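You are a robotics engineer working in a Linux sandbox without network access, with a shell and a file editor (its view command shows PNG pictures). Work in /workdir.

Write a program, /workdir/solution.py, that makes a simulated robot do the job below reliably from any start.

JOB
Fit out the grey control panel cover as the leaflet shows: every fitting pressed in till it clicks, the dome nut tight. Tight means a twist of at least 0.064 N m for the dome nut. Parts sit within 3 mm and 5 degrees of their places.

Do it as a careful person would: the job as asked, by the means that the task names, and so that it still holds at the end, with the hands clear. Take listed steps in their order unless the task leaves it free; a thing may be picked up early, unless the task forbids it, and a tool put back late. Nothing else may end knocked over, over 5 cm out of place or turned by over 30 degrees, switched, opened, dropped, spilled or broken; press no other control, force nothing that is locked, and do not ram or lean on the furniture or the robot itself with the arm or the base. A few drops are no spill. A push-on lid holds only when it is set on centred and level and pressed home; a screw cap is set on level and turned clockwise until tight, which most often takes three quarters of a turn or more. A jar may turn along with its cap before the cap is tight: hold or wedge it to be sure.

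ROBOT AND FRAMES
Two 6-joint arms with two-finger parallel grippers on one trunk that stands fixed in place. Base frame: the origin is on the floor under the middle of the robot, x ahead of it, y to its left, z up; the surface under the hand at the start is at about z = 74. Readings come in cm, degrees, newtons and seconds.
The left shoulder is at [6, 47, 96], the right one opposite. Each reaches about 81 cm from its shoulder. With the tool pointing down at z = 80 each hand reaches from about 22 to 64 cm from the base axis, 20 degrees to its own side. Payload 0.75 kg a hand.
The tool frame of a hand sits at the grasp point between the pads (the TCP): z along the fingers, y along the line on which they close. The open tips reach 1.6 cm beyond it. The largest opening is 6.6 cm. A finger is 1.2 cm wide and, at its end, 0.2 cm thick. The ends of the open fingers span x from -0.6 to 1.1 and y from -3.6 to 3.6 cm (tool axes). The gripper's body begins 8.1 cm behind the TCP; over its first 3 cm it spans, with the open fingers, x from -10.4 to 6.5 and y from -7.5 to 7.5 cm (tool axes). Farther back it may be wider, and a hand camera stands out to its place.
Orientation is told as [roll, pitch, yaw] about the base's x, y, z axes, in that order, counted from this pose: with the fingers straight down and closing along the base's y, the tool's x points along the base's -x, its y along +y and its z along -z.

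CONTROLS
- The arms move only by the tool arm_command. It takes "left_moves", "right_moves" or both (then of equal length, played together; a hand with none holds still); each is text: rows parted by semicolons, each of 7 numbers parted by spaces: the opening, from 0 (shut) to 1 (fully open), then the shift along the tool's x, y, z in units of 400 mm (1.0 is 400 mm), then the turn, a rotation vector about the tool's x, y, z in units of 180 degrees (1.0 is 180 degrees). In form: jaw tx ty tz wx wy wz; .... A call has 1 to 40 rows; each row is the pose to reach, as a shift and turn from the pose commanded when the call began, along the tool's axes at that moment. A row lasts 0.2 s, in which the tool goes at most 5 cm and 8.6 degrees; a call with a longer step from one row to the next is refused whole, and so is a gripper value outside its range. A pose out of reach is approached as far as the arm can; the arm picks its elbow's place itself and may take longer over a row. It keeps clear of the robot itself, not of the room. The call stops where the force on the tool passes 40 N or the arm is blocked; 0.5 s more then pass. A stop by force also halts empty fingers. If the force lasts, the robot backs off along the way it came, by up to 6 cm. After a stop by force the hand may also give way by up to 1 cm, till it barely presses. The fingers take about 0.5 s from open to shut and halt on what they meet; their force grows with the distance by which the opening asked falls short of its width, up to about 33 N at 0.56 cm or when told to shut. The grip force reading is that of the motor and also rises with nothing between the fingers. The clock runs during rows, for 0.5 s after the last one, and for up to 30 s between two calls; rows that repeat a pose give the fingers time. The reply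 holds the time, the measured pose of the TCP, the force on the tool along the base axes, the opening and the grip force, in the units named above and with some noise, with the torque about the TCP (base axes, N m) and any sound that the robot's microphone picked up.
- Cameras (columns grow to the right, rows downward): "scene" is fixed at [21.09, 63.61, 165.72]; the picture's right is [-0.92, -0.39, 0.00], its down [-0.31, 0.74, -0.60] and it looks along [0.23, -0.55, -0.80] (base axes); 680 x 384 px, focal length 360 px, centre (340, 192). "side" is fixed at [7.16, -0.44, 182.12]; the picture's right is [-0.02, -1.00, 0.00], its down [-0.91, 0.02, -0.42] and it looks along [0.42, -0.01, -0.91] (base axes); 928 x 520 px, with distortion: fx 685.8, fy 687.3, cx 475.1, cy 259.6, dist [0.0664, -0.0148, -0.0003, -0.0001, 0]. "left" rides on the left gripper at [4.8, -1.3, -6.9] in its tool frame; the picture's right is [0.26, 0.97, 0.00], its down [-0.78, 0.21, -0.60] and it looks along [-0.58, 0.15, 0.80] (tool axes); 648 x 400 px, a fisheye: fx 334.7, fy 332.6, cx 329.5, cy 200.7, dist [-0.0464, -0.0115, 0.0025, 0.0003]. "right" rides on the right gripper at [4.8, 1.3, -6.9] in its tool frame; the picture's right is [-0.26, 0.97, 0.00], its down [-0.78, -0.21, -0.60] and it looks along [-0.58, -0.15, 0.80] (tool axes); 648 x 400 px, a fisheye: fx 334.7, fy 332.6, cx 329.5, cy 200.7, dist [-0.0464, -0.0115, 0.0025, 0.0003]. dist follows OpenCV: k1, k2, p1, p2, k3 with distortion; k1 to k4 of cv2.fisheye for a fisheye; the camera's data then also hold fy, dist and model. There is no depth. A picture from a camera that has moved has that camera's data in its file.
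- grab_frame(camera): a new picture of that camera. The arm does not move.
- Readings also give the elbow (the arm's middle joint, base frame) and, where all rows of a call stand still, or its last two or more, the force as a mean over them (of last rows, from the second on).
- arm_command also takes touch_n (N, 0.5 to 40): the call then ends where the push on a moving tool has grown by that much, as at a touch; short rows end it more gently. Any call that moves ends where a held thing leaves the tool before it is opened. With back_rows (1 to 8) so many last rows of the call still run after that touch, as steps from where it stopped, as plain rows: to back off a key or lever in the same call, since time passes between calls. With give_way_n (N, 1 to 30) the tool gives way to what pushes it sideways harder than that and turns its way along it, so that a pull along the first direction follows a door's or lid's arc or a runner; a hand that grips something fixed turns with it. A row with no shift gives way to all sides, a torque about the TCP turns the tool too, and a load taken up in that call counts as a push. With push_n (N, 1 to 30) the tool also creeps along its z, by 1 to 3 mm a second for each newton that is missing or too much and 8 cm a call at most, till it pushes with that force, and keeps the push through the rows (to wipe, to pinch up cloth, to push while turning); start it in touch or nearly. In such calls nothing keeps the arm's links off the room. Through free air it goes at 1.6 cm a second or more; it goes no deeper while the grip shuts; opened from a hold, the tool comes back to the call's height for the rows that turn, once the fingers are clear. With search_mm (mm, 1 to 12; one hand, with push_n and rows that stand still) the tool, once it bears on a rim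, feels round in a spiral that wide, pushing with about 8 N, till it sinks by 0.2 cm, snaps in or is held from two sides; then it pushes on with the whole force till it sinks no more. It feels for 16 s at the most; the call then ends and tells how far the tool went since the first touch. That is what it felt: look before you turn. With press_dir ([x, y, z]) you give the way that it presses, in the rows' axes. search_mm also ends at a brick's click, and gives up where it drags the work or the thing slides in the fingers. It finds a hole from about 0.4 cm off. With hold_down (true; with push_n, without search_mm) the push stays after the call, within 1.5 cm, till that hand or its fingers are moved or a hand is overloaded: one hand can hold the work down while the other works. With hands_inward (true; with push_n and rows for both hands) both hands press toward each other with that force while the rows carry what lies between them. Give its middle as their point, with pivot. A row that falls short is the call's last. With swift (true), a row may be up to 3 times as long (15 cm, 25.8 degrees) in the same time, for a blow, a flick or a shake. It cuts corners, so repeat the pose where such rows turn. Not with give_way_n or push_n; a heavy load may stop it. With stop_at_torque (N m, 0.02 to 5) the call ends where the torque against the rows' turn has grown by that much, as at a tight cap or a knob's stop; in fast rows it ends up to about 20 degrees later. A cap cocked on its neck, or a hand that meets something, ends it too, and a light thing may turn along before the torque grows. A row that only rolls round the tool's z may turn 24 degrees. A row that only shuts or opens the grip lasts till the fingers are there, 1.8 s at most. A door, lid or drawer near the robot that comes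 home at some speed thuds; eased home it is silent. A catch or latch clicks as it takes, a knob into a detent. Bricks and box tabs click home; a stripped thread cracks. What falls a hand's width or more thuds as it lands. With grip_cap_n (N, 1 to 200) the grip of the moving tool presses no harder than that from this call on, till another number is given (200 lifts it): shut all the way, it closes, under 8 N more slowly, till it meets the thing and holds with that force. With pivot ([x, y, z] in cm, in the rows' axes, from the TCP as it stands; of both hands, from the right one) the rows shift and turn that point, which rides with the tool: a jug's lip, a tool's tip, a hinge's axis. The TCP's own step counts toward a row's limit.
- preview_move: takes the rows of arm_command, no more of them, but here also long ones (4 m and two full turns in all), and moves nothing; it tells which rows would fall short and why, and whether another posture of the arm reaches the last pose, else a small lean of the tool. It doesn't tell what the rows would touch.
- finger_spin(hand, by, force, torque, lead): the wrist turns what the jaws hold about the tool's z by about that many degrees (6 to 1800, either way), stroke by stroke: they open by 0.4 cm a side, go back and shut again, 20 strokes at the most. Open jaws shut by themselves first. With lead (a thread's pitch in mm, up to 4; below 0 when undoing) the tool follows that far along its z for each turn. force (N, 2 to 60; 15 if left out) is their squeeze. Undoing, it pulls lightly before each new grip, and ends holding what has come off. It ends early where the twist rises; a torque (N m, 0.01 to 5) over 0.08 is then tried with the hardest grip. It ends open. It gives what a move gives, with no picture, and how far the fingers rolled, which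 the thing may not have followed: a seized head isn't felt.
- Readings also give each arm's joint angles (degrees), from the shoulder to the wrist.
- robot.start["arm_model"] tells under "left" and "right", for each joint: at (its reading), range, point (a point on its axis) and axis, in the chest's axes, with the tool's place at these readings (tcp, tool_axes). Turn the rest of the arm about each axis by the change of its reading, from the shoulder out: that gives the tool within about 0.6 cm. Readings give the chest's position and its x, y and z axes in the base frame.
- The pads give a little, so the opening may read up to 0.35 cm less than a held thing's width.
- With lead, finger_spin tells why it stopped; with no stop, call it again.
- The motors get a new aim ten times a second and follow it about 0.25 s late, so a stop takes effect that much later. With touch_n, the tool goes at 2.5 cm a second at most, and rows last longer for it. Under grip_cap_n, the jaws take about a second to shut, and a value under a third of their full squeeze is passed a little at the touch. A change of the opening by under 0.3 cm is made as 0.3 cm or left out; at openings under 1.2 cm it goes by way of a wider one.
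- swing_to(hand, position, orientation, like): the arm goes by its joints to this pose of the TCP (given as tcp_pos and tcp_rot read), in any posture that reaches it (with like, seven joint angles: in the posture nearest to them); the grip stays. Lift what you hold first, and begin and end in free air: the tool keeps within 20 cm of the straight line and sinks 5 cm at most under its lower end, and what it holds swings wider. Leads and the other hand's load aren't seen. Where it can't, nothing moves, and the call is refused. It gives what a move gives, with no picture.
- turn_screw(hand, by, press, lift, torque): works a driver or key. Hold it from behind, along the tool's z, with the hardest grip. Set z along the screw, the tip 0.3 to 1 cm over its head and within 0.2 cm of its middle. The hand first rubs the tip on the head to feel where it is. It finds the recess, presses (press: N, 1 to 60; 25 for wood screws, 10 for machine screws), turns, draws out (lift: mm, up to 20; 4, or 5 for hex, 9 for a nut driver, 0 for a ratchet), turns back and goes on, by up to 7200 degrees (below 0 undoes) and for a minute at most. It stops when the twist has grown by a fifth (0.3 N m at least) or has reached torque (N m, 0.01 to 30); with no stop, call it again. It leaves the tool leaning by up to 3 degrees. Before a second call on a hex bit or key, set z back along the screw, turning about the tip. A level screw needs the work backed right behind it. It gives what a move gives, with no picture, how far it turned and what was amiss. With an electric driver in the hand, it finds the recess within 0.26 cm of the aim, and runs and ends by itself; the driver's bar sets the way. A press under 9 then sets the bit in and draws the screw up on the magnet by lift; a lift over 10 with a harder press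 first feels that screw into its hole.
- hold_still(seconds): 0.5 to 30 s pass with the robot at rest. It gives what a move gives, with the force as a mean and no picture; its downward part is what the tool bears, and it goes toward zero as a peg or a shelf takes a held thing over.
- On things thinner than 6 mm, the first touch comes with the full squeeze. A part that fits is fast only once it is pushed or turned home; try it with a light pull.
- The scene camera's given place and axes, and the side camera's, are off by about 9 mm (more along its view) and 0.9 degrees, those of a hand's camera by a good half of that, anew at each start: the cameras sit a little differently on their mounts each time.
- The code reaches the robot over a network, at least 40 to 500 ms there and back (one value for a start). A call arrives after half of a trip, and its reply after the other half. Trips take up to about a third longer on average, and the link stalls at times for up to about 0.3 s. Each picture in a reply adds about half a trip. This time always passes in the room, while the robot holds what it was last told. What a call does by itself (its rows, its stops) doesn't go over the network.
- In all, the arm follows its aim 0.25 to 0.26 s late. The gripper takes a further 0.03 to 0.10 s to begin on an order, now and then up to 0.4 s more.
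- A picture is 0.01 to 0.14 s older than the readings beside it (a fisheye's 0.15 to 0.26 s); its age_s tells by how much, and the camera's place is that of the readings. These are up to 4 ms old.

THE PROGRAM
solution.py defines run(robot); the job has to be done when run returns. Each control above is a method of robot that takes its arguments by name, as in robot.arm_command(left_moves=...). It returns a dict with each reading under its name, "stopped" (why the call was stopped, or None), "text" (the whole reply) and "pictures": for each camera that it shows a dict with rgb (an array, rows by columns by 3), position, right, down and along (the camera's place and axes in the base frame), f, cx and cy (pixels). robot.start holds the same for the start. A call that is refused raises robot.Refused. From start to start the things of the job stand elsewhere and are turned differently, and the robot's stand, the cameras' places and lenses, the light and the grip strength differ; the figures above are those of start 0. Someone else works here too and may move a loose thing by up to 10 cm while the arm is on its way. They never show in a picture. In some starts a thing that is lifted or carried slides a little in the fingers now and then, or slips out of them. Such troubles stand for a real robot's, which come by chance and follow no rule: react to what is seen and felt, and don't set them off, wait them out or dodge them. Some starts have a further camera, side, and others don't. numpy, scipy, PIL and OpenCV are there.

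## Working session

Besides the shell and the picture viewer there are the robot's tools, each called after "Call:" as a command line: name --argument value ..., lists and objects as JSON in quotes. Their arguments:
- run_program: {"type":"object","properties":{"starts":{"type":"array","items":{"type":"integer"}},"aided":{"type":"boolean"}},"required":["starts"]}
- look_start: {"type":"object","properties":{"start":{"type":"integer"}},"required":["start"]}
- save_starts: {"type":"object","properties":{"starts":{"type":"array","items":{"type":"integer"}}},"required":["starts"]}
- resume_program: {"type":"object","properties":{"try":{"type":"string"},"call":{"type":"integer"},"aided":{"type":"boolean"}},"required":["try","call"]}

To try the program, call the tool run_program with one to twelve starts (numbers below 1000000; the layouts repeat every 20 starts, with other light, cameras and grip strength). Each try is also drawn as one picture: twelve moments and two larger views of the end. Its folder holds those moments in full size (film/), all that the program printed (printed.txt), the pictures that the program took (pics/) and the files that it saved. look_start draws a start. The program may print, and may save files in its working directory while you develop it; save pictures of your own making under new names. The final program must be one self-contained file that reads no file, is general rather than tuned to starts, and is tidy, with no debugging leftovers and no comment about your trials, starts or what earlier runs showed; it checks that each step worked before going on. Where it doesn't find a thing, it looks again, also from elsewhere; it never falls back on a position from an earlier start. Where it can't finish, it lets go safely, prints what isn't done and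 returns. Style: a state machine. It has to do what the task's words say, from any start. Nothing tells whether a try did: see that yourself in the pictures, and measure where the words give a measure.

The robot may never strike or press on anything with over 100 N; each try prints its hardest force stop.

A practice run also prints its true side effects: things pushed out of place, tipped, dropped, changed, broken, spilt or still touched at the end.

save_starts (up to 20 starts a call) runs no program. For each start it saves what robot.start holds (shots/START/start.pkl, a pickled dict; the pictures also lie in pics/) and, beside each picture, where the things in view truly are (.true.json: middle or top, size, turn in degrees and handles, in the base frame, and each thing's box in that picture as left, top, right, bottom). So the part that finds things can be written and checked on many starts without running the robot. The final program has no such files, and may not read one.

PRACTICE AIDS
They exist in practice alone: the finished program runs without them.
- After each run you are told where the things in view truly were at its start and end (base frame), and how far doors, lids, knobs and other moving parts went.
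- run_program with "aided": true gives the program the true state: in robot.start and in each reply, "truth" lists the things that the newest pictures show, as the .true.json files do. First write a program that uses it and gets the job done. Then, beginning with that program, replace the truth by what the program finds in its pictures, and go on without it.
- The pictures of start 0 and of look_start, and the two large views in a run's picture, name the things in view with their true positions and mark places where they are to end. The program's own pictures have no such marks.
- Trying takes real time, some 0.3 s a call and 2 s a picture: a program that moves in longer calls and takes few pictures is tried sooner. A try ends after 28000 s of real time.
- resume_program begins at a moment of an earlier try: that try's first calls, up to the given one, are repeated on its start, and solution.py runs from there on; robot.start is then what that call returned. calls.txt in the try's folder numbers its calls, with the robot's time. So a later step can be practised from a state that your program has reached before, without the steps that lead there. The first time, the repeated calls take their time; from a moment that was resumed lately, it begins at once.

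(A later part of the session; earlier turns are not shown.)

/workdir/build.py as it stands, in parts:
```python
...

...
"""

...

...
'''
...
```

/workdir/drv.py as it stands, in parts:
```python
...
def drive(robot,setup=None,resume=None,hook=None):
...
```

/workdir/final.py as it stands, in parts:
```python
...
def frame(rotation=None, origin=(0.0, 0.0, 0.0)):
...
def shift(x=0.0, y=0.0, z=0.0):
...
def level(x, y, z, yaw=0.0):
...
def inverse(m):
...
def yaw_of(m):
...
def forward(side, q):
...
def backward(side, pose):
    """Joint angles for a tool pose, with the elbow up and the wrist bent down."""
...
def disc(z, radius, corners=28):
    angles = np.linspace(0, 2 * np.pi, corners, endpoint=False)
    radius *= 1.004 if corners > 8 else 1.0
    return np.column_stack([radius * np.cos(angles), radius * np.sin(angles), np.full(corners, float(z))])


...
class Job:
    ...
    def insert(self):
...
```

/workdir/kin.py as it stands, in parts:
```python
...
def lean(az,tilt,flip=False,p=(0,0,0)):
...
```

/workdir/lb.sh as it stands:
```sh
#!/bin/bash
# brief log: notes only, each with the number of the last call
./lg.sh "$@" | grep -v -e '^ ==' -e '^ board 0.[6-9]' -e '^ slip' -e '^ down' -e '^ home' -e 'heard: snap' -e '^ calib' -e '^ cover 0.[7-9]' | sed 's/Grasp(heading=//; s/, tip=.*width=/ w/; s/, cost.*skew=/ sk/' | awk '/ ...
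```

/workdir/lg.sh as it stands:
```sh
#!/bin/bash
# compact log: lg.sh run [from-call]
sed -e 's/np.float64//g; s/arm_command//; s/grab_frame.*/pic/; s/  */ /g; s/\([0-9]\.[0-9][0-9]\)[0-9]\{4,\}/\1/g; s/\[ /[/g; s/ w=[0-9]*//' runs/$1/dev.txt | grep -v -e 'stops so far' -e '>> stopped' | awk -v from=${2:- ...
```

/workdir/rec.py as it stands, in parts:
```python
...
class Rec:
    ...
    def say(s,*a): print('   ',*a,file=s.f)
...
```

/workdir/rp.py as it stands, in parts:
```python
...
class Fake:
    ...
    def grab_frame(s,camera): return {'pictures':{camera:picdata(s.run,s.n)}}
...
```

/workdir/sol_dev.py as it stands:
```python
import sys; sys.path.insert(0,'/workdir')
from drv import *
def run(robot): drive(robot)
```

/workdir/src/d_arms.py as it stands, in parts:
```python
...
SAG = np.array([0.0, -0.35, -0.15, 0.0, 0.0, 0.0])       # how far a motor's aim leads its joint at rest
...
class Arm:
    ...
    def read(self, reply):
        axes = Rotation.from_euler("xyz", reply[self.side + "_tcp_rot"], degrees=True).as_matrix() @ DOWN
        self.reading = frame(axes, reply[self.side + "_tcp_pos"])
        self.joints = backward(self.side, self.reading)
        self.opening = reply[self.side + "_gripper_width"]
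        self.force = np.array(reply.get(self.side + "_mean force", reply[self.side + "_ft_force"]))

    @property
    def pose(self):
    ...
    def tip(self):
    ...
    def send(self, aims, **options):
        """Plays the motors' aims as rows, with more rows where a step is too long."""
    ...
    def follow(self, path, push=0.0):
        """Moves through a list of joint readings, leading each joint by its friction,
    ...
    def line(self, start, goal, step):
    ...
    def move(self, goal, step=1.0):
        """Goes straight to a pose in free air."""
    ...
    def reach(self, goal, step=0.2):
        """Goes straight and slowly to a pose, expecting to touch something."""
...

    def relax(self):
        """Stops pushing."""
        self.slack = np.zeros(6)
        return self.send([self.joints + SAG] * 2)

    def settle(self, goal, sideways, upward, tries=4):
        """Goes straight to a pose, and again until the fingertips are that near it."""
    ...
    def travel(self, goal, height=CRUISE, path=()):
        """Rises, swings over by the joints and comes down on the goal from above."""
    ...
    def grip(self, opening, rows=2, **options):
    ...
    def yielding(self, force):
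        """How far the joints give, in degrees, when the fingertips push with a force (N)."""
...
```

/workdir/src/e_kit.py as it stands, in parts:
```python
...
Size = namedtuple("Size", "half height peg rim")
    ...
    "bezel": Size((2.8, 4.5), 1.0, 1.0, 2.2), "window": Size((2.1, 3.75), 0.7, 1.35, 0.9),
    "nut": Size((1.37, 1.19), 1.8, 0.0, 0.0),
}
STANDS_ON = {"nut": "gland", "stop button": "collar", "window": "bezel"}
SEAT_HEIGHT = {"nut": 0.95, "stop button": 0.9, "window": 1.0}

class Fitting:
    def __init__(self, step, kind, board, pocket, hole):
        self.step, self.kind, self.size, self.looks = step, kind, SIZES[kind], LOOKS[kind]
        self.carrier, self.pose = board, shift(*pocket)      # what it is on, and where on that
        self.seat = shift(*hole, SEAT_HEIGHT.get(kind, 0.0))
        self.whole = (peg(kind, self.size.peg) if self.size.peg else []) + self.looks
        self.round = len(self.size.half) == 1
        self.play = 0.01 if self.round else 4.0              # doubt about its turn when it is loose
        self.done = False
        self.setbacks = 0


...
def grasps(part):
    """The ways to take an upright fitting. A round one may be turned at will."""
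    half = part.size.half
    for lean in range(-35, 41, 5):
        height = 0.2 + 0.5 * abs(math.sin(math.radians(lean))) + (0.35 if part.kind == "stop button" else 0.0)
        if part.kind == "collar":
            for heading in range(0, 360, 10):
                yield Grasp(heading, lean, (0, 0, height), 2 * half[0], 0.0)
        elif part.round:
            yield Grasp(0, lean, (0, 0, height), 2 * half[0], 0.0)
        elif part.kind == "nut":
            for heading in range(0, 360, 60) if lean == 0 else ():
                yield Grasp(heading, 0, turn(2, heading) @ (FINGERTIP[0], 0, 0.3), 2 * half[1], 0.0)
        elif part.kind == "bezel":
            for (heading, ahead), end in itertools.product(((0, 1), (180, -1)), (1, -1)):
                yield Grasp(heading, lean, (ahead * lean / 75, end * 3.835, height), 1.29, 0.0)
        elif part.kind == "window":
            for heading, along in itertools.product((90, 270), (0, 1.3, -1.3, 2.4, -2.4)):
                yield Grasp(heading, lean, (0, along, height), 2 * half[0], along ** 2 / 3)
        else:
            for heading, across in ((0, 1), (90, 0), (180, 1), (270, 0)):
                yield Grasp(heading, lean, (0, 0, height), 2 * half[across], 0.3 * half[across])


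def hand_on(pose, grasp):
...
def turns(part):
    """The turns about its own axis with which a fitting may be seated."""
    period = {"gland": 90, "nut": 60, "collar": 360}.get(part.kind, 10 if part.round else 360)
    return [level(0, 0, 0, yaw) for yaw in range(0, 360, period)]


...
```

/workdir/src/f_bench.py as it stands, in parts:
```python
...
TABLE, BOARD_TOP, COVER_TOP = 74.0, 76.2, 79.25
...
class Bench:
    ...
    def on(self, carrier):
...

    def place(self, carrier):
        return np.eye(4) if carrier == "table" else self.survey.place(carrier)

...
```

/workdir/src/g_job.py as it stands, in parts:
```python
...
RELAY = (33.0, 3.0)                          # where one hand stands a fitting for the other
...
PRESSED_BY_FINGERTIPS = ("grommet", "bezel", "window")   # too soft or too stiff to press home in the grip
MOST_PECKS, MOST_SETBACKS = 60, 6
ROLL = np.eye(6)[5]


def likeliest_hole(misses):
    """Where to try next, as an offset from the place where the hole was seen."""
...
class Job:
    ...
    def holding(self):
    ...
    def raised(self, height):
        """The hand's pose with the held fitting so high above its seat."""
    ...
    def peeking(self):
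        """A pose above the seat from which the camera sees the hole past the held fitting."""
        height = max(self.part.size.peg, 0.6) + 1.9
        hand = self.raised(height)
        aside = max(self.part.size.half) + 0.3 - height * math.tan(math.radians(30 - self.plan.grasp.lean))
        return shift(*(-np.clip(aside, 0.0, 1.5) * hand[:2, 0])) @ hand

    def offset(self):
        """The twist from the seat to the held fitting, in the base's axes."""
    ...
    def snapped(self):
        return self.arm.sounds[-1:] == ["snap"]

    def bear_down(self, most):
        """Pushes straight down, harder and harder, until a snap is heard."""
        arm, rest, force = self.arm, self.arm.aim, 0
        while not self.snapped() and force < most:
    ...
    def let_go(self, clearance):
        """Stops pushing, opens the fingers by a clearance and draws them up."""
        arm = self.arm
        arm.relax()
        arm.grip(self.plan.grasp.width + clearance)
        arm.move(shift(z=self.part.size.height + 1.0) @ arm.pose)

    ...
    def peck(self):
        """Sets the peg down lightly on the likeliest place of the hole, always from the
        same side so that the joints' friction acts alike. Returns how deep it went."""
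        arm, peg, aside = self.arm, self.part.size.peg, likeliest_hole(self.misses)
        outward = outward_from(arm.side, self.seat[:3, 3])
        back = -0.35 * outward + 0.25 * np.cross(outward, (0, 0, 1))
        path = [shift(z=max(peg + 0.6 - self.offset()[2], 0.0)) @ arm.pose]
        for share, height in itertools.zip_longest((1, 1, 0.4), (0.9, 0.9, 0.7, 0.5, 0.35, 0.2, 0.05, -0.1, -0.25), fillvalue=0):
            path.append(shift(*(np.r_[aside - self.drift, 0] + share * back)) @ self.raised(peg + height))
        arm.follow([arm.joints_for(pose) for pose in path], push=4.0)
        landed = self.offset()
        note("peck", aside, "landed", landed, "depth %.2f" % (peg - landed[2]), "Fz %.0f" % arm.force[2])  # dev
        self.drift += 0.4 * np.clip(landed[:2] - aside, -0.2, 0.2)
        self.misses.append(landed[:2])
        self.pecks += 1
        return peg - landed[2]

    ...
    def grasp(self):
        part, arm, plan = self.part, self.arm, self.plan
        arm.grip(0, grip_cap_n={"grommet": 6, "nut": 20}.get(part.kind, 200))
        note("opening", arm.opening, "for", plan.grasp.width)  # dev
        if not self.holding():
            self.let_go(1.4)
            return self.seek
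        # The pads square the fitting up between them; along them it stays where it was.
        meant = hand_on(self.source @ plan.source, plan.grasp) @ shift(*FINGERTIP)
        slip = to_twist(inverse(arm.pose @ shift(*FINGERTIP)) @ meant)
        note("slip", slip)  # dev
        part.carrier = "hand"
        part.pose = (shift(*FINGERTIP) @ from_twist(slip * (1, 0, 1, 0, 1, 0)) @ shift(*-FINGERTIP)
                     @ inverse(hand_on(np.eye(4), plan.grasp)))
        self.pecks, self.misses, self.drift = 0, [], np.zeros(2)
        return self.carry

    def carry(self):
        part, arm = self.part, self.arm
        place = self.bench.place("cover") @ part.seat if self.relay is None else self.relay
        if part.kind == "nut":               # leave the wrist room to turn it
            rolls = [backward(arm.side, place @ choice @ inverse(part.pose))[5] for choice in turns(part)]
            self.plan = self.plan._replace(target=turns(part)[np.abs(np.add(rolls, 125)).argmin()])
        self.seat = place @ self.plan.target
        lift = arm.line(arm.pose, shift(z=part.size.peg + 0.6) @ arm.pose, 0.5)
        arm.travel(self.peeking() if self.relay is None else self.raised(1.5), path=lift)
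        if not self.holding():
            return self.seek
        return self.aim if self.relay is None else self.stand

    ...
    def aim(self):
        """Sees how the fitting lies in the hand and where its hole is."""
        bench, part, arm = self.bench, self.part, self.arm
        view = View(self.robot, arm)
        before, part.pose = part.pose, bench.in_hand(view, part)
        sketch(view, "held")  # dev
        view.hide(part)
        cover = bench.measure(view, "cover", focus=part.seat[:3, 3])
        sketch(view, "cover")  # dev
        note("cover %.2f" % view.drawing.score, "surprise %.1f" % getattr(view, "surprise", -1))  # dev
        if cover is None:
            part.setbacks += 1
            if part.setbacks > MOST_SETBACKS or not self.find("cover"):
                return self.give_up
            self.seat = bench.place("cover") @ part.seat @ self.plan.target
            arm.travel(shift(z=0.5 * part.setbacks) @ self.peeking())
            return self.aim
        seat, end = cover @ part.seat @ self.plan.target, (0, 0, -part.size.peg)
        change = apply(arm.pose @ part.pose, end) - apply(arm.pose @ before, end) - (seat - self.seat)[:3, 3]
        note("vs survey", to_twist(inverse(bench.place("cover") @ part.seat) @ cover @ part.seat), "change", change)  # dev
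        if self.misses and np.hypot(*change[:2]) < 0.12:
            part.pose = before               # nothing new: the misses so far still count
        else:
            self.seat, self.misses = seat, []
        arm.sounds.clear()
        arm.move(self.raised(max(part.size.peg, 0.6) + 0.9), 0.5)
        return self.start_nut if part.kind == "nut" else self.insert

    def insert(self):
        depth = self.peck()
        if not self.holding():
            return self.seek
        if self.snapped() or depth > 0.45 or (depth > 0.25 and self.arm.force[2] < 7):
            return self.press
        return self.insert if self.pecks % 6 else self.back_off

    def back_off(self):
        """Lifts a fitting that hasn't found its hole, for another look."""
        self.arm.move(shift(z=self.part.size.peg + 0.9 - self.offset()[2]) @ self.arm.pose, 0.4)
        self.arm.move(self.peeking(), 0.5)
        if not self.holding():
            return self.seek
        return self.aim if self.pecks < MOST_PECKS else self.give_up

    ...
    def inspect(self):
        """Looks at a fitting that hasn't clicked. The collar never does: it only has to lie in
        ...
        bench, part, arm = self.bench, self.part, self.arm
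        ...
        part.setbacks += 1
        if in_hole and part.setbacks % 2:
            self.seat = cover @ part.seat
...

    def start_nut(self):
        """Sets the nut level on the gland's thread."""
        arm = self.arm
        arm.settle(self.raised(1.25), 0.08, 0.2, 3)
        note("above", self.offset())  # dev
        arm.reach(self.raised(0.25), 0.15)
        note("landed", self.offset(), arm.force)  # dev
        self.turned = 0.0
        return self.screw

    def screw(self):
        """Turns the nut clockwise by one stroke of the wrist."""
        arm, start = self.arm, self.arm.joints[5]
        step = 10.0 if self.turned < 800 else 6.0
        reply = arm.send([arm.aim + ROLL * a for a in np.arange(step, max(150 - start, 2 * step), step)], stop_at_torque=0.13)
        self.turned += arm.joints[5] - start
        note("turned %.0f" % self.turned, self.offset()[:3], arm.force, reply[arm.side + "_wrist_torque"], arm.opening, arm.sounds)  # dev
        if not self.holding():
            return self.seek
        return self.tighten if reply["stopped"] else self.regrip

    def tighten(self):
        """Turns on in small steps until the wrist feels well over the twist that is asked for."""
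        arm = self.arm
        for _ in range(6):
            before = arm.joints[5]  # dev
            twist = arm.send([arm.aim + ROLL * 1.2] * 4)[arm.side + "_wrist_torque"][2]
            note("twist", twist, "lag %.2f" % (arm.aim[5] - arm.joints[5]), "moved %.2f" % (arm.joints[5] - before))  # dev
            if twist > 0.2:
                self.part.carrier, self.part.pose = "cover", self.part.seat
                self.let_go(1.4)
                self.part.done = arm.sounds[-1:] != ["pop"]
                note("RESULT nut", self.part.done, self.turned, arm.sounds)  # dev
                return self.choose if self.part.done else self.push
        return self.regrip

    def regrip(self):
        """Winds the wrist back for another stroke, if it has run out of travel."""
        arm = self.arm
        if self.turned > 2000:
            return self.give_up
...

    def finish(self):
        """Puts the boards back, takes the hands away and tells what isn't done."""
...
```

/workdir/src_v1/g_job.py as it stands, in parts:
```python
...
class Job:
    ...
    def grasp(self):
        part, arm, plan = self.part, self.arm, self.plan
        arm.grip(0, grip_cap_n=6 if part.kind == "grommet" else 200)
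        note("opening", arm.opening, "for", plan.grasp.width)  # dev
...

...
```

```bash
cd /workdir; cp -r src bak/src_025; python3 - <<'EOF'
import re
def sub(f,a,b,n=1):
    s=open(f).read(); assert s.count(a)>=1,(f,a); 
    if n==1: assert s.count(a)==1,(f,a,s.count(a))
    open(f,'w').write(s.replace(a,b))
g='src/g_job.py'; s=open(g).read()
i,j=s.index('    def start_nut(self):'),s.index('    def finish(self):')
s=s[:i]+'''    def start_nut(self):
        """Sets the nut down on the gland's thread."""
        part, arm = self.part, self.arm
        arm.follow(arm.line(arm.pose, shift(*self.offset()[:2]) @ self.raised(-0.05), 0.15), push=4.0)
        note("landed", self.offset(), arm.force)  # dev
        if self.offset()[2] > 0.22:
            return self.back_off
        part.carrier, part.pose, self.turned = "cover", part.seat, 0.0
        return self.regrip

    def regrip(self):
        """Winds the wrist back and takes the nut afresh, gently and square on its flats."""
        arm, width = self.arm, self.plan.grasp.width
        back = NUT_PERIOD * ((arm.joints[5] + ROLL_RANGE) // NUT_PERIOD)
        joints = backward(arm.side, shift(z=-0.25) @ hand_on(self.seat, self.plan.grasp))
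        joints[5] = backward(arm.side, arm.pose)[5] - back
        arm.lean(2.0)
        for _ in range(3):
            arm.grip(width + 1.3)
            arm.send([arm.aim - ROLL * back] * 2)
            arm.settle(forward(arm.side, joints), 0.08, 0.1, 2)
            before = arm.pose  # dev
            arm.grip(0, grip_cap_n=5)
            note("regrip", (before - forward(arm.side, joints))[:3, 3], (arm.pose - before)[:3, 3], arm.opening, arm.sounds)  # dev
            if arm.opening < width + 0.07:
                break
            back = -NUT_PERIOD / 3
            joints[5] -= back
        if not self.holding():
            self.let_go(1.4)
            return self.seek
        arm.lean(2.0)
        arm.grip(0, grip_cap_n=200)
        return self.screw

    def screw(self):
        """Turns the nut clockwise, slowly when it is nearly home. Bearing down on it keeps the gland in."""
        arm, start = self.arm, self.arm.joints[5]
        if self.popped():
            return self.press_gland
        if self.turned > 2 * NUT_RUN:
            return self.give_up
        if start > ROLL_RANGE - 20:
            return self.regrip
        arm.lean(18.0)
        step = 10.0 if self.turned < NUT_RUN - 10 else 2.5
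        angle = min(ROLL_RANGE - start, 38 * step, NUT_RUN - self.turned if step > 5 else math.inf)
        reply = arm.send([arm.aim + ROLL * a for a in np.linspace(0, angle, 2 + int(angle / step))[1:]], stop_at_torque=0.1)
        self.turned += arm.joints[5] - start
        note("turned %.0f" % self.turned, (arm.pose - self.seat)[:3, 3], "Fz %.0f" % arm.force[2], "T %.2f" % arm.twist, "lag %.1f" % (arm.aim[5] - arm.joints[5]), arm.opening, arm.sounds, bool(reply["stopped"]))  # dev
        return self.tighten if reply["stopped"] or arm.twist > 0.15 else self.screw

    def tighten(self):
        """Turns on in small steps until the wrist feels well over the twist that is asked for."""
        arm, start, felt = self.arm, self.arm.joints[5], 0
        arm.lean(12.0)
        while felt < 2 and arm.joints[5] < start + 5 and arm.aim[5] < start + 10:
            arm.send([arm.aim + ROLL * (0.0 if felt else 0.8)] * 3)
            felt = felt + 1 if arm.twist > TIGHT else 0
            note("twist", arm.twist, "lag %.2f" % (arm.aim[5] - arm.joints[5]), "moved %.2f" % (arm.joints[5] - start), arm.opening)  # dev
        self.turned += arm.joints[5] - start
        if felt < 2 or self.popped():
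            return self.screw
        if self.turned < NUT_RUN - 200:
            return self.unscrew
        self.let_go(1.4)
        self.part.done = not self.popped()
        note("RESULT nut", self.part.done, "%.0f" % self.turned, arm.sounds)  # dev
        return self.choose if self.part.done else self.regrip

    def unscrew(self):
        """Takes off a nut that has jammed on its first turn, to set it on again."""
        part, arm = self.part, self.arm
        part.setbacks += 1
        note("RESULT jammed", self.turned)  # dev
        if arm.joints[5] - self.turned < -ROLL_RANGE - 5 or part.setbacks > MOST_SETBACKS:
            return self.give_up
        arm.lean(2.0)
        arm.send([arm.aim - ROLL * a for a in np.linspace(0, self.turned + 5, 30)])
        self.seat = level(*self.seat[:3, 3], yaw_of(arm.pose @ inverse(hand_on(np.eye(4), self.plan.grasp))))
        part.carrier, part.pose = "hand", inverse(arm.pose) @ self.seat
        return self.back_off

    def press_gland(self):
        """Presses the gland in again when it has sprung out, by its corners on both sides of the nut."""
        part, arm, cover = self.part, self.arm, self.bench.place("cover")
        part.setbacks += 1
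        if part.setbacks > MOST_SETBACKS:
            self.bench.under(part).done = False
            return self.give_up
        back = (yaw_of(cover) + 45 - yaw_of(arm.pose @ frame(DOWN))) % 90
        back -= 90 * (arm.joints[5] - back < -ROLL_RANGE)
        arm.lean(8.0)
        arm.send([arm.aim - ROLL * a for a in np.linspace(0, back, 10)])
        self.turned -= back
        arm.lean(2.0)
        arm.grip(self.plan.grasp.width + 0.25)
        arm.reach(shift(z=cover[2, 3] + 1.0 - arm.tip[2]) @ arm.pose)
        note("on gland", arm.tip[2] - cover[2, 3], arm.force, arm.opening)  # dev
        self.bear_down(30)
        note("RESULT gland again", self.snapped(), "%.0f" % self.turned)  # dev
        arm.move(shift(z=0.6) @ arm.pose)
        return self.regrip

    def give_up(self):
        """Sets down or lets go of what the hand still holds."""
        part, arm = self.part, self.arm
        note("RESULT GIVE UP", part.kind, part.carrier, arm.opening)  # dev
        if part.carrier == "hand" and self.holding():
            self.seat = level(*RELAY, TABLE + part.size.peg, yaw_of(self.seat))
            arm.travel(self.raised(1.5))
            arm.reach(self.raised(-0.2))
        self.let_go(1.4)
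        return self.finish

'''+s[j:]
open(g,'w').write(s)
sub(g,'ROLL = np.eye(6)[5]\n','''ROLL, ROLL_RANGE = np.eye(6)[5], 162.0       # the last joint, and how far it is turned either way
NUT_RUN = 980.0                              # the nut runs freely for at least so many degrees
TIGHT = 0.18                                 # N m: the twist that is asked for, and the wrist's friction on top
''')
sub(g,'''        return self.arm.sounds[-1:] == ["snap"]
''','''        return self.arm.sounds[-1:] == ["snap"]

    def popped(self):
        return self.arm.sounds[-1:] == ["pop"]
''')
sub(g,'''        arm.relax()
        arm.grip(self.plan.grasp.width + clearance)''','''        arm.lean(1.0)
        arm.grip(arm.opening + clearance)''')
sub(g,'        arm.relax()\n        moved','        arm.lean(0.0)\n        moved')
sub(g,'''        if part.kind == "nut":               # leave the wrist room to turn it
            rolls = [backward(arm.side, place @ choice @ inverse(part.pose))[5] for choice in turns(part)]
            self.plan = self.plan._replace(target=turns(part)[np.abs(np.add(rolls, 125)).argmin()])
''','')
sub(g,'{"grommet": 6, "nut": 20}.get(part.kind, 200)','6 if part.kind == "grommet" else 200')
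sub(g,'arm, peg, aside = self.arm, self.part.size.peg, likeliest_hole(self.misses)','arm, peg, aside = self.arm, self.part.entry, likeliest_hole(self.misses)')
sub(g,'height = max(self.part.size.peg, 0.6) + 1.9','height = self.part.entry + 1.9')
sub(g,'''        arm.move(self.raised(max(part.size.peg, 0.6) + 0.9), 0.5)
        return self.start_nut if part.kind == "nut" else self.insert''','''        arm.move(self.raised(part.entry + 0.9), 0.5)
        return self.insert''')
sub(g,'''        if self.snapped() or depth > 0.45 or (depth > 0.25 and self.arm.force[2] < 7):''','''        if self.part.kind == "nut" and depth > 0.15:
            return self.start_nut
        if self.snapped() or depth > 0.45 or (depth > 0.25 and self.arm.force[2] < 7):''')
sub(g,'self.arm.move(shift(z=self.part.size.peg + 0.9 - self.offset()[2])','self.arm.move(shift(z=self.part.entry + 0.9 - self.offset()[2])')
e='src/e_kit.py'
sub(e,'"nut": Size((1.37, 1.19), 1.8, 0.0, 0.0),','"nut": Size((1.25, 1.25), 1.8, 0.0, 0.0),')
sub(e,'SEAT_HEIGHT = {"nut": 0.95, "stop button": 0.9, "window": 1.0}','''SEAT_HEIGHT = {"nut": 1.45, "stop button": 0.9, "window": 1.0}       # the nut's is at the start of its thread
NUT_PERIOD = 45                              # the fingers sit square on the nut every so many degrees''')
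sub(e,'''        self.round = len''','''        self.entry = self.size.peg or 0.4                    # how far above its seat it meets its counterpart
        self.round = len''')
sub(e,'for heading in range(0, 360, 60) if lean == 0 else ():','for heading in np.arange(NUT_PERIOD / 2, 360, NUT_PERIOD) if lean == 0 else ():')
sub(e,'{"gland": 90, "nut": 60, "collar": 360}','{"gland": 90, "nut": 10, "collar": 360}')
d='src/d_arms.py'
sub(d,'''    def relax(self):
        """Stops pushing."""
        self.slack = np.zeros(6)
        return self.send([self.joints + SAG] * 2)''','''    def lean(self, force):
        """Bears straight down with a force (N) on what the hand touches, and pushes no other way."""
        self.slack = np.zeros(6)
        return self.send([self.joints + SAG + self.yielding((0, 0, -force))] * 2)''')
sub(d,'''reply[self.side + "_ft_force"]))
''','''reply[self.side + "_ft_force"]))
        self.twist = reply[self.side + "_wrist_torque"][2]
''')
sub('src/f_bench.py','''    def place(self, carrier):''','''    def under(self, part):
        """The fitting that another one is seated on."""
        return next(other for other in self.parts if other.kind == STANDS_ON[part.kind])

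    def place(self, carrier):''')
EOF
grep -n "relax" src/*.py; ls runs/017_start3/st | sed -n '/^34[0-9]/p' | tr '\n' ' '; ls runs/017_start10/st | sed -n '/^34[0-9]/p' | tr '\n' ' '
cat > upg.py <<'EOF'
# upgrades an old pickled job to the present kit
import lib
def upgrade(job):
    for p,entry in zip(job.bench.parts,lib.KIT):
        n=lib.Fitting(*entry)
        for k,v in vars(n).items():
            if k in ('size','seat','looks','whole','entry') or not hasattr(p,k): setattr(p,k,v)
EOF
```

```text
341_approach.pkl 341_choose.pkl 347_grasp.pkl 348_carry.pkl 349_aim.pkl 342_approach.pkl 342_choose.pkl 347_grasp.pkl 348_carry.pkl 349_aim.pkl 
```

```bash
cd /workdir; cat > solution.py <<'EOF'
import sys; sys.path.insert(0,'/workdir')
from drv import *
from upg import upgrade
def setup(job,R): upgrade(job)
def hook(job,R,state):
    if state.__name__=='choose' and [p for p in job.bench.parts if p.kind=='nut'][0].done:
        R.grab_frame(camera='left'); return lambda: None
def run(robot): drive(robot,setup=setup,hook=hook,resume='/workdir/runs/017_start3/st/341_choose.pkl')
EOF
```

```text
(no output)
```

Call:
resume_program --try "017_start3" --call 341 --aided true

```text
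start 3: the program ran to its end; ended at 890 s after 103 calls; force stops 0; side effects: none; picture: runs/026_start3/film.png
truly, at the start (base frame, cm): stop collar middle [55.8, -36.5, 76.2], turned -83.0 degrees; display bezel middle [59.7, 42.8, 76.2], turned -92.0 degrees; vent grille middle [59.3, 32.3, 76.2], turned -92.0 degrees; vent grille middle [62.3, -23.4, 76.2], turned -83.0 degrees; lamp lens middle [55.2, -22.8, 76.4], turned -83.0 degrees; lamp lens middle [52.3, 31.0, 76.4], turned -92.0 degrees; lamp lens middle [52.5, 36.5, 76.4], turned -92.0 degrees; push key middle [47.0, 32.2, 76.2], turned -92.0 degrees; push key middle [50.1, -24.4, 76.2], turned -83.0 degrees; rubber grommet middle [52.7, 43.5, 76.2], turned -92.0 degrees; rubber grommet middle [55.9, -28.7, 76.2], turned -83.0 degrees; cable gland middle [46.8, 38.7, 76.5], turned -92.0 degrees; push rivet middle [42.0, 31.9, 76.0], turned -92.0 degrees; push rivet middle [42.0, 36.9, 76.0], turned -92.0 degrees; push rivet middle [45.0, -24.5, 76.0], turned -83.0 degrees; push rivet middle [45.6, -29.4, 76.0], turned -83.0 degrees
truly, at the end (base frame, cm): stop collar middle [48.1, -4.1, 79.2], turned -87.0 degrees; display bezel middle [58.7, 5.0, 79.2], turned -90.0 degrees; vent grille middle [58.6, 14.5, 79.2], turned -89.0 degrees; vent grille middle [58.7, -4.5, 79.2], turned -90.0 degrees; lamp lens middle [52.6, 9.5, 79.4], turned -30.0 degrees; lamp lens middle [52.7, 5.0, 79.4], turned -109.0 degrees; lamp lens middle [52.7, 0.5, 79.4], turned -130.0 degrees; push key middle [47.1, 7.6, 79.2], turned -89.0 degrees; push key middle [47.1, 2.3, 79.2], turned -90.0 degrees; rubber grommet middle [53.2, 18.5, 79.3], turned -118.0 degrees; rubber grommet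 middle [53.3, -8.5, 79.3], turned -73.0 degrees; cable gland middle [48.0, 14.0, 79.5], turned -88.0 degrees; push rivet middle [61.0, 19.8, 79.1], turned -99.0 degrees; push rivet middle [45.4, 19.8, 79.1], turned -110.0 degrees; push rivet middle [61.1, -9.8, 79.1], turned -58.0 degrees; push rivet middle [45.5, -9.8, 79.1], turned -60.0 degrees
```

```bash
cd /workdir; W=150 ./lb.sh 026_start3
```

```text
 PLAN nut left 0.1 (157.5), lean=0 w2.5, cost=0.0) 
#344 left 0.79 surprise 1.3
#344 part 0.60 off [0.03 -0.09 -0.02 0.03 -0.07 -0.19]
#344 miss [-0.08 0.04 0.2 -0.66 0.06 0.03]
#346 opening 2.4 for 2.5
#349 held 0.93 [-0.03 0. -0.01 -0.04 0.01 0.01]
#349 vs survey [0.05 -0.04 -0.01 0.07 -0.11 -0.02] change [-0.06 0.03 0.01]
#351 peck [0. 0.] landed [-0.1 0.05 -0.01 -0.02 0.19 -0.06] depth 0.41 Fz 11
#352 landed [-0.09 0.04 -0. -0.3 -0.15 -0.05] [11. -8.1 9.6]
#358 regrip [0.1 -0.03 -0. ] [-0.02 -0.03 -0. ] 2.47 []
#362 turned 314 [0.2 0.13 1.49] Fz 16 T 0.03 lag 0.7 2.41 [] False
#368 regrip [-0.04 -0.02 -0.01] [0.02 0.02 0.04] 2.47 []
#372 turned 629 [0.08 0.11 1.55] Fz 16 T -0.02 lag 0.3 2.41 [] False
#378 regrip [0.06 0. 0.03] [-0.07 0.08 -0.31] 2.47 []
#382 turned 944 [0.01 0.15 1.23] Fz 15 T -0.01 lag 0.5 2.41 [] False
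#385 >> heard: pop
#388 regrip [0.2 0.89 -0.18] [-0.34 -0.3 0.08] 2.5 ['pop']
#395 on gland 1.08 [-2.3 1.8 6.6] 2.74
#396 force 12 [48.67 14.38 80.22] [8.3 -6.1 19.3]
#397 RESULT gland again True 1018
#404 regrip [0.11 0.06 -0.02] [-0.12 -0.08 -0.04] 2.59 ['pop', 'snap']
#408 regrip [0.03 0.02 -0.06] [0.01 0.13 0.03] 2.5 ['pop', 'snap']
#412 turned 1113 [0.11 0.01 1.56] Fz 14 T 0.00 lag 0.6 2.42 ['pop', 'snap'] False
#414 t=845.6 {'stop_at_torque': 0.1} l rows 39 p[48.23, 14.05, 82.18] F[1.9, -2.6, 2.2] w2.42 g26 STOP stopped in row 23 (left hand): the torque grew 
#414 >> heard: pop
#414 turned 1162 [-0.01 -0.1 1.51] Fz 2 T 0.06 lag 0.0 2.42 ['pop', 'snap', 'pop'] True
#416 twist 0.1 lag 0.67 moved 0.13 2.42
#417 twist 0.2 lag 1.37 moved 0.23 2.42
#418 twist 0.18 lag 1.37 moved 0.23 2.42
#419 twist 0.29 lag 2.07 moved 0.33 2.42
#420 twist 0.29 lag 1.97 moved 0.43 2.42
#425 on gland 0.94 [1.6 -1. 7.5] 2.71
#425 RESULT gland again True 1139
#432 regrip [-0.1 -0.04 -0.32] [-0.04 0.08 0.07] 2.47 ['pop', 'snap', 'pop', 'snap']
#436 t=880.6 {'stop_at_torque': 0.1} l rows 39 p[48.09, 14.2, 82.07] F[1.9, -2.8, 2.7] w2.42 g26 STOP stopped in row 9 (left hand): the torque grew by
#436 turned 1157 [-0.14 0.05 1.4 ] Fz 3 T 0.04 lag 0.0 2.42 ['pop', 'snap', 'pop', 'snap'] True
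#438 twist 0.17 lag 0.78 moved 0.01 2.41
#439 twist 0.34 lag 1.36 moved 0.23 2.41
#440 twist 0.31 lag 1.26 moved 0.34 2.42
#443 RESULT nut True 1158 ['pop', 'snap', 'pop', 'snap']
```

```bash
cd /workdir; W=150 ./lg.sh 026_start3 372 390 | grep -v ==;  W=150 ./lg.sh 026_start3 409 416 | grep -v ==
```

```text
#372 t=762.6 {'stop_at_torque': 0.1} l rows 32 p[48.31, 14.26, 82.22] F[10.5, -7.9, 16.2] w2.41 g26
 turned 629 [0.08 0.11 1.55] Fz 16 T -0.02 lag 0.3 2.41 [] False
#373 t=763.8 l rows 2 p[48.31, 14.25, 82.22] F[1.3, -2.0, 0.2] w2.41 g26
#374 t=765.1 l rows 2 p[48.28, 14.27, 82.21] F[1.27, -1.34, -0.55] w3.82 g0
#375 t=769.1 l rows 16 p[48.22, 14.35, 82.17] F[-8.8, 6.8, -0.7] w3.82 g0
#376 t=770.3 l rows 2 p[48.33, 14.14, 82.55] F[-12.0, 9.6, -0.6] w3.82 g0
#377 t=771.4 l rows 2 p[48.29, 14.15, 82.37] F[1.9, -1.6, 3.9] w3.82 g0
#378 t=773.4 {'grip_cap_n': 5} l rows 2 p[48.22, 14.23, 82.06] F[4.26, -2.93, 4.7] w2.47 g5
 regrip [0.06 0. 0.03] [-0.07 0.08 -0.31] 2.47 []
#379 t=774.5 l rows 2 p[48.22, 14.22, 82.06] F[3.1, -2.2, 0.6] w2.47 g4
#380 t=775.7 {'grip_cap_n': 200} l rows 2 p[48.21, 14.22, 82.06] F[2.23, -2.0, 0.56] w2.41 g26
#381 t=776.8 l rows 2 p[48.22, 14.24, 82.05] F[10.1, -7.0, 16.2] w2.41 g26
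#382 t=784.0 {'stop_at_torque': 0.1} l rows 32 p[48.24, 14.3, 81.91] F[-2.1, 1.3, 14.8] w2.41 g26
 turned 944 [0.01 0.15 1.23] Fz 15 T -0.01 lag 0.5 2.41 [] False
#383 t=785.1 l rows 2 p[48.23, 14.29, 81.91] F[3.1, -1.8, 2.6] w2.41 g26
#384 t=786.3 l rows 2 p[48.22, 14.3, 81.9] F[2.92, -2.04, 0.69] w3.82 g0
#385 t=790.3 l rows 16 p[47.11, 12.15, 82.01] F[5.1, -10.1, -1.4] w3.80 g0
 >> heard: pop
#386 t=791.9 l rows 4 p[47.23, 12.34, 82.44] F[0.7, -3.8, -6.4] w3.82 g0
#387 t=793.4 l rows 4 p[48.43, 15.04, 82.17] F[14.8, -12.4, -4.3] w3.82 g0
#388 t=795.5 {'grip_cap_n': 5} l rows 2 p[48.09, 14.74, 82.25] F[9.29, -8.35, -2.2] w2.50 g4
 regrip [0.2 0.89 -0.18] [-0.34 -0.3 0.08] 2.5 ['pop']
#389 t=796.7 l rows 2 p[48.08, 14.75, 82.26] F[8.4, -7.5, 0.4] w2.50 g5
#390 t=797.9 {'grip_cap_n': 200} l rows 2 p[48.07, 14.76, 82.25] F[8.29, -8.14, 0.64] w2.42 g27
#409 t=825.5 l rows 2 p[48.28, 14.3, 82.3] F[8.6, -7.8, 2.5] w2.50 g4
#410 t=826.7 {'grip_cap_n': 200} l rows 2 p[48.28, 14.3, 82.3] F[8.86, -7.68, 2.2] w2.42 g26
#411 t=827.8 l rows 2 p[48.29, 14.31, 82.3] F[8.8, -8.1, 16.8] w2.42 g26
#412 t=836.8 {'stop_at_torque': 0.1} l rows 39 p[48.35, 14.16, 82.23] F[5.0, -4.1, 14.4] w2.42 g26
 turned 1113 [0.11 0.01 1.56] Fz 14 T 0.00 lag 0.6 2.42 ['pop', 'snap'] False
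#413 t=837.9 l rows 2 p[48.36, 14.16, 82.22] F[9.1, -7.4, 18.5] w2.42 g26
#414 t=845.6 {'stop_at_torque': 0.1} l rows 39 p[48.23, 14.05, 82.18] F[1.9, -2.6, 2.2] w2.42 g26 STOP stopped in row 23 (left hand): the torque grew 
 >> heard: pop
 turned 1162 [-0.01 -0.1 1.51] Fz 2 T 0.06 lag 0.0 2.42 ['pop', 'snap', 'pop'] True
#415 t=846.8 l rows 2 p[48.23, 14.07, 82.18] F[9.9, -8.1, 14.5] w2.42 g26
#416 t=848.1 l rows 3 p[48.23, 14.07, 82.18] F[1.64, -1.42, 12.46] w2.42 g25
 twist 0.1 lag 0.67 moved 0.13 2.42
```

```bash
cd /workdir; cat > ed.py <<'EOF'
def sub(f,a,b):
    f='/workdir/src/'+f; s=open(f).read(); assert s.count(a)==1,(f,a,s.count(a))
    open(f,'w').write(s.replace(a,b))
EOF
python3 - <<'EOF'
from ed import sub
g='g_job.py'
sub(g,'''        joints = backward(arm.side, shift(z=-0.25) @ hand_on(self.seat, self.plan.grasp))
        joints[5] = backward(arm.side, arm.pose)[5] - back
        arm.lean(2.0)
        for _ in range(3):
            arm.grip(width + 1.3)
            arm.send([arm.aim - ROLL * back] * 2)
            arm.settle(forward(arm.side, joints), 0.08, 0.1, 2)
''','''        joints = backward(arm.side, hand_on(self.seat, self.plan.grasp))
        joints[5] = backward(arm.side, arm.pose)[5] - back
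        arm.lean(2.0)
        for _ in range(3):
            arm.grip(width + 1.3)
            arm.move(shift(z=1.0) @ arm.pose, 0.5)
            arm.send([arm.aim - ROLL * back] * 2)
            arm.move(forward(arm.side, joints), 0.3)
''')
sub(g,'step = 10.0 if self.turned < NUT_RUN - 10 else 2.5','step = 10.0 if self.turned < NUT_RUN - 10 else SLOW')
sub(g,'NUT_RUN = 980.0 ','SLOW = 0.8\nNUT_RUN = 1020.0')
sub(g,'stop_at_torque=0.1)','stop_at_torque=0.1 if step < 5 else 0.13)')
EOF
cat > solution.py <<'EOF'
import sys; sys.path.insert(0,'/workdir')
from drv import *
from upg import upgrade
import lib
n=[0]
def setup(job,R): upgrade(job)
def hook(job,R,state):
    nut=[p for p in job.bench.parts if p.kind=='nut'][0]
    if state.__name__=='choose' and nut.done:
        n[0]+=1
        if n[0]>10: return lambda: None
        nut.done=False; nut.setbacks=0; a=job.arm
        a.move(shift(z=-1.8)@a.pose); a.send([a.aim+ROLL*(45*((-100-a.joints[5])//45+1))]*2); 
        lib.ROLL_RANGE=-a.joints[5]+10; job.regrip(); lib.ROLL_RANGE=162
        a.lean(12); a.send([a.aim-ROLL*x for x in np.arange(1,23,2)]); job.turned=1080
        lib.SLOW=(0.8,2.5)[n[0]%2]; R.say('SLOW',lib.SLOW,a.sounds[-1:]); a.sounds[:]=a.sounds[-1:]
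        return job.screw
def run(robot): drive(robot,setup=setup,hook=hook,resume='/workdir/runs/017_start3/st/341_choose.pkl')
EOF
```

```text
(no output)
```

Call:
resume_program --try "017_start3" --call 341 --aided true

```text
start 3: the program ran to its end; ended at 1238 s after 301 calls; force stops 0; side effects: none; picture: runs/027_start3/film.png
truly, at the start (base frame, cm): stop collar middle [55.8, -36.5, 76.2], turned -83.0 degrees; display bezel middle [59.7, 42.8, 76.2], turned -92.0 degrees; vent grille middle [59.3, 32.3, 76.2], turned -92.0 degrees; vent grille middle [62.3, -23.4, 76.2], turned -83.0 degrees; lamp lens middle [55.2, -22.8, 76.4], turned -83.0 degrees; lamp lens middle [52.3, 31.0, 76.4], turned -92.0 degrees; lamp lens middle [52.5, 36.5, 76.4], turned -92.0 degrees; push key middle [47.0, 32.2, 76.2], turned -92.0 degrees; push key middle [50.1, -24.4, 76.2], turned -83.0 degrees; rubber grommet middle [52.7, 43.5, 76.2], turned -92.0 degrees; rubber grommet middle [55.9, -28.7, 76.2], turned -83.0 degrees; cable gland middle [46.8, 38.7, 76.5], turned -92.0 degrees; push rivet middle [42.0, 31.9, 76.0], turned -92.0 degrees; push rivet middle [42.0, 36.9, 76.0], turned -92.0 degrees; push rivet middle [45.0, -24.5, 76.0], turned -83.0 degrees; push rivet middle [45.6, -29.4, 76.0], turned -83.0 degrees
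truly, at the end (base frame, cm): stop collar middle [48.1, -3.9, 79.2], turned -88.0 degrees; display bezel middle [58.7, 5.0, 79.2], turned -90.0 degrees; vent grille middle [58.7, 14.5, 79.2], turned -90.0 degrees; vent grille middle [58.7, -4.5, 79.2], turned -90.0 degrees; lamp lens middle [52.7, 9.6, 79.4], turned -31.0 degrees; lamp lens middle [52.7, 5.1, 79.4], turned -109.0 degrees; lamp lens middle [52.7, 0.6, 79.4], turned -130.0 degrees; push key middle [47.1, 7.7, 79.2], turned -89.0 degrees; push key middle [47.1, 2.4, 79.2], turned -90.0 degrees; rubber grommet middle [53.3, 18.6, 79.3], turned -118.0 degrees; rubber grommet middle [53.3, -8.4, 79.3], turned -73.0 degrees; cable gland middle [48.1, 14.1, 79.5], turned -90.0 degrees; push rivet middle [61.1, 19.8, 79.1], turned -100.0 degrees; push rivet middle [45.5, 19.9, 79.1], turned -110.0 degrees; push rivet middle [61.1, -9.8, 79.1], turned -59.0 degrees; push rivet middle [45.5, -9.7, 79.1], turned -61.0 degrees
```

```bash
cd /workdir; W=120 ./lb.sh 027_start3 352 | grep -v -e STOP -e 'on gland' -e force | awk '/twist/{t=t" "$3; next} {if(t)print "   tw"t; t=""; print}'
```

```text
#352 landed [0.01 0. -0.03 -0.18 -0.05 -0.01] [-8.7 6. 8.2]
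#358 regrip [0.04 0.1 -0.08] [-0.05 0.02 -0.18] 2.47 ['pop', 'snap']
#362 turned 314 [-0.06 0.11 1.49] Fz 16 T 0.03 lag 0.4 2.41 ['pop', 'snap'] False
#368 regrip [0. 0.17 -0.11] [-0. -0.06 -0.05] 2.47 ['pop', 'snap']
#372 turned 629 [0.01 0.12 1.6 ] Fz 15 T 0.02 lag 0.4 2.41 ['pop', 'snap'] False
#378 regrip [0.03 0.1 -0.04] [-0.04 0.01 -0.19] 2.47 ['pop', 'snap']
#382 turned 944 [-0.01 0.15 1.54] Fz 18 T 0.02 lag 0.6 2.4 ['pop', 'snap'] False
#388 regrip [-0.06 0.09 -0.12] [-0. -0. -0.12] 2.47 ['pop', 'snap']
#392 turned 1019 [-0.08 0.1 1.64] Fz 16 T 0.07 lag 0.8 2.4 ['pop', 'snap'] False
#394 turned 1049 [-0.06 0.15 1.64] Fz 15 T 0.04 lag 0.5 2.41 ['pop', 'snap'] False
#396 turned 1075 [-0.07 0.15 1.61] Fz 2 T 0.00 lag 0.0 2.41 ['pop', 'snap'] True
   tw 0.13 0.18 0.18 0.15 0.17 0.1 0.14 0.17
#407 turned 1080 [-0.07 0.15 1.6 ] Fz 2 T 0.02 lag 0.0 2.4 ['pop', 'snap'] True
   tw 0.11 0.23 0.2
#414 RESULT nut True 1081 ['pop', 'snap']
#422 regrip [-0.05 0.02 -0.03] [-0.16 0.08 -0.35] 2.47 ['pop', 'snap']
#426 SLOW 2.5 ['snap']
#428 turned 1094 [-0.2 0.08 1.52] Fz 2 T -0.02 lag 0.0 2.41 ['snap'] True
   tw 0.04 0.09 0.12 0.17 0.14 0.14 0.14 0.17 0.16
#440 turned 1101 [-0.21 0.1 1.5 ] Fz 3 T 0.00 lag 0.0 2.41 ['snap'] True
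   tw 0.05 0.11 0.22 0.23
#448 RESULT nut True 1102 ['snap']
#456 regrip [-0.1 0.04 -0.11] [-0.13 0.08 -0.31] 2.47 ['snap']
#460 SLOW 0.8 ['snap']
#462 turned 1101 [-0.23 0.11 1.45] Fz 2 T 0.05 lag 0.0 2.41 ['snap'] True
   tw 0.15 0.26 0.18 0.35 0.28
#471 RESULT nut True 1102 ['snap']
#479 regrip [-0.02 0.05 -0.19] [-0.1 0.06 -0.28] 2.5 ['snap']
#483 SLOW 2.5 ['snap']
#485 turned 1100 [-0.13 0.13 1.41] Fz 1 T -0.01 lag 0.0 2.42 ['snap'] True
   tw 0.08 0.16 0.3 0.3
#493 RESULT nut True 1100 ['snap']
#501 regrip [0.05 -0. -0.06] [-0.06 0.09 -0.39] 2.47 ['snap']
#505 SLOW 0.8 ['snap']
#507 turned 1100 [-0.01 0.09 1.44] Fz 2 T 0.01 lag 0.0 2.41 ['snap'] True
   tw 0.1 0.21 0.2
#514 RESULT nut True 1100 ['snap']
#522 regrip [-0.1 0.05 -0.15] [-0.08 0.04 -0.24] 2.47 ['snap']
#526 SLOW 2.5 ['snap']
#528 turned 1100 [-0.18 0.09 1.51] Fz 2 T -0.02 lag 0.0 2.41 ['snap'] True
   tw 0.14 0.21 0.24
#535 RESULT nut True 1100 ['snap']
#543 regrip [-0.07 0.05 -0.07] [-0.12 0.11 -0.34] 2.47 ['snap']
#547 SLOW 0.8 ['snap']
#549 turned 1100 [-0.2 0.16 1.48] Fz 3 T 0.05 lag 0.0 2.41 ['snap'] True
   tw 0.19 0.19
#555 RESULT nut True 1100 ['snap']
#563 regrip [0.07 -0.12 0.03] [0.03 0.17 -0.02] 2.5 ['snap']
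#567 SLOW 2.5 ['snap']
#569 turned 1099 [0.1 0.08 1.86] Fz 1 T 0.04 lag 0.0 2.41 ['snap'] True
   tw 0.15 0.21 0.19
#576 RESULT nut True 1099 ['snap']
#584 regrip [-0.21 0.06 -0.18] [0.05 -0.08 -0.05] 2.47 ['snap']
#588 SLOW 0.8 ['snap']
#590 turned 1100 [-0.16 -0.03 1.66] Fz 2 T 0.01 lag 0.0 2.41 ['snap'] True
   tw 0.12 0.2 0.18 0.28 0.29
#599 RESULT nut True 1101 ['snap']
#607 regrip [-0.03 0.2 -0.19] [0.02 -0.05 -0.22] 2.5 ['snap']
#611 SLOW 2.5 ['snap']
#613 turned 1099 [0. 0.14 1.49] Fz 3 T 0.06 lag 0.0 2.42 ['snap'] True
   tw 0.12 0.18 0.28 0.25
#621 RESULT nut True 1100 ['snap']
#629 regrip [0. 0.14 -0.1 ] [-0.06 0.03 -0.31] 2.5 ['snap']
#633 SLOW 0.8 ['snap']
#635 turned 1099 [-0.08 0.17 1.49] Fz 2 T 0.02 lag 0.0 2.41 ['snap'] True
   tw 0.17 0.28 0.29
#642 RESULT nut True 1099 ['snap']
```

```bash
cd /workdir; W=150 ./lg.sh 027_start3 349 359 | grep -v -e == -e cover -e held; grep -o "w=[0-9]*" runs/027_start3/dev.txt | tail -1; grep -n -B6 -A2 "heard: pop" runs/015_start9/dev.txt | cut -c1-170 | head -20
```

```text
#349 t=709.3 pic
 vs survey [0.05 -0.04 -0.01 0.09 -0.13 -0.05] change [-0.06 0.03 0.01]
#350 t=711.4 l rows 3 p[48.26, 14.26, 83.89] F[2.9, -2.8, 3.9] w2.40 g28
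#351 t=714.9 l rows 14 p[48.19, 14.23, 82.5] F[2.5, -2.2, 9.7] w2.40 g28
 >> heard: pop
 peck [0. 0.] landed [-0.01 0.02 -0.03 -0.18 -0.05 -0. ] depth 0.43 Fz 10
#352 t=716.7 l rows 5 p[48.21, 14.21, 82.5] F[-8.7, 6.0, 8.2] w2.40 g28
 landed [0.01 0. -0.03 -0.18 -0.05 -0.01] [-8.7 6. 8.2]
#353 t=717.9 l rows 2 p[48.21, 14.21, 82.5] F[9.4, -7.9, 2.6] w2.40 g28
#354 t=719.2 l rows 2 p[48.21, 14.21, 82.47] F[9.38, -7.11, 1.01] w3.80 g0
 >> heard: snap
#355 t=720.8 l rows 4 p[48.27, 14.14, 83.29] F[1.3, -0.4, -7.6] w3.80 g0
#356 t=723.5 l rows 10 p[48.44, 14.13, 83.58] F[13.1, -10.4, -4.8] w3.80 g0
#357 t=725.3 l rows 5 p[48.28, 14.24, 82.51] F[3.1, -1.6, 4.0] w3.80 g0
#358 t=727.2 {'grip_cap_n': 5} l rows 2 p[48.23, 14.26, 82.33] F[-2.75, 2.56, 2.87] w2.47 g5
 regrip [0.04 0.1 -0.08] [-0.05 0.02 -0.18] 2.47 ['pop', 'snap']
#359 t=728.4 l rows 2 p[48.23, 14.26, 82.33] F[2.2, -0.9, 0.4] w2.47 g5
w=762
21-    vs survey [-0.06  0.02 -0.   -0.44  0.09 -0.  ] off [0.03 0.03 0.88 1.07 0.1  0.24]
22-    == screw
23-#30 t=56.0 w=32 arm_command  l rows 2 p[48.06, 13.6, 83.53] F[12.3, -10.8, -3.9] w2.43 g33
24-#31 t=57.2 w=34 arm_command  l rows 3 p[47.96, 13.73, 83.19] F[0.9, 0.3, 4.2] w2.43 g33
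25-    above q5 -157.9 lag -0.13 off [-0.12  0.13  1.15] Fz 4.2 T 0.0 w 2.43
26-#32 t=59.5 w=39 arm_command  l rows 8 p[47.94, 13.72, 82.55] F[-8.2, 7.1, 7.4] w2.41 g33
27:      >> heard: pop
28-    landed q5 -157.8 lag 0.02 off [-0.14  0.12  0.51] Fz 7.4 T 0.0 w 2.41
29-#33 t=59.5 w=41 grab_frame {'camera': 'left'}
```

```bash
cd /workdir; python3 - <<'EOF'
from ed import sub
g='g_job.py'
sub(g,'else SLOW','else 1.0')
sub(g,'SLOW = 0.8\n','')
sub(g,'joints = backward(arm.side, hand_on(self.seat, self.plan.grasp))','joints = backward(arm.side, shift(z=0.1) @ hand_on(self.seat, self.plan.grasp))')
sub(g,'6 if part.kind == "grommet" else 200','LIGHT_GRIP.get(part.kind, 200)')
sub(g,'MOST_PECKS, MOST','LIGHT_GRIP = {"grommet": 6, "nut": 10}       # N: the one squashes, the other has to settle on its thread\nMOST_PECKS, MOST')
sub(g,'''            self.let_go(1.4)
            return self.seek
        arm.lean(2.0)''','''            self.let_go(1.4)
            return self.give_up if self.turned else self.seek
        arm.lean(2.0)''')
sub(g,'if in_hole and part.setbacks % 2:','if in_hole and part.setbacks % 2 and np.hypot(*off[3:5]) < 5:')
sub(g,'arm.joints[5] < start + 5 and arm.aim[5] < start + 10','arm.aim[5] < start + 8')
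EOF
python3 build.py; cp sol_dev.py solution.py
```

```text
1649 lines
```

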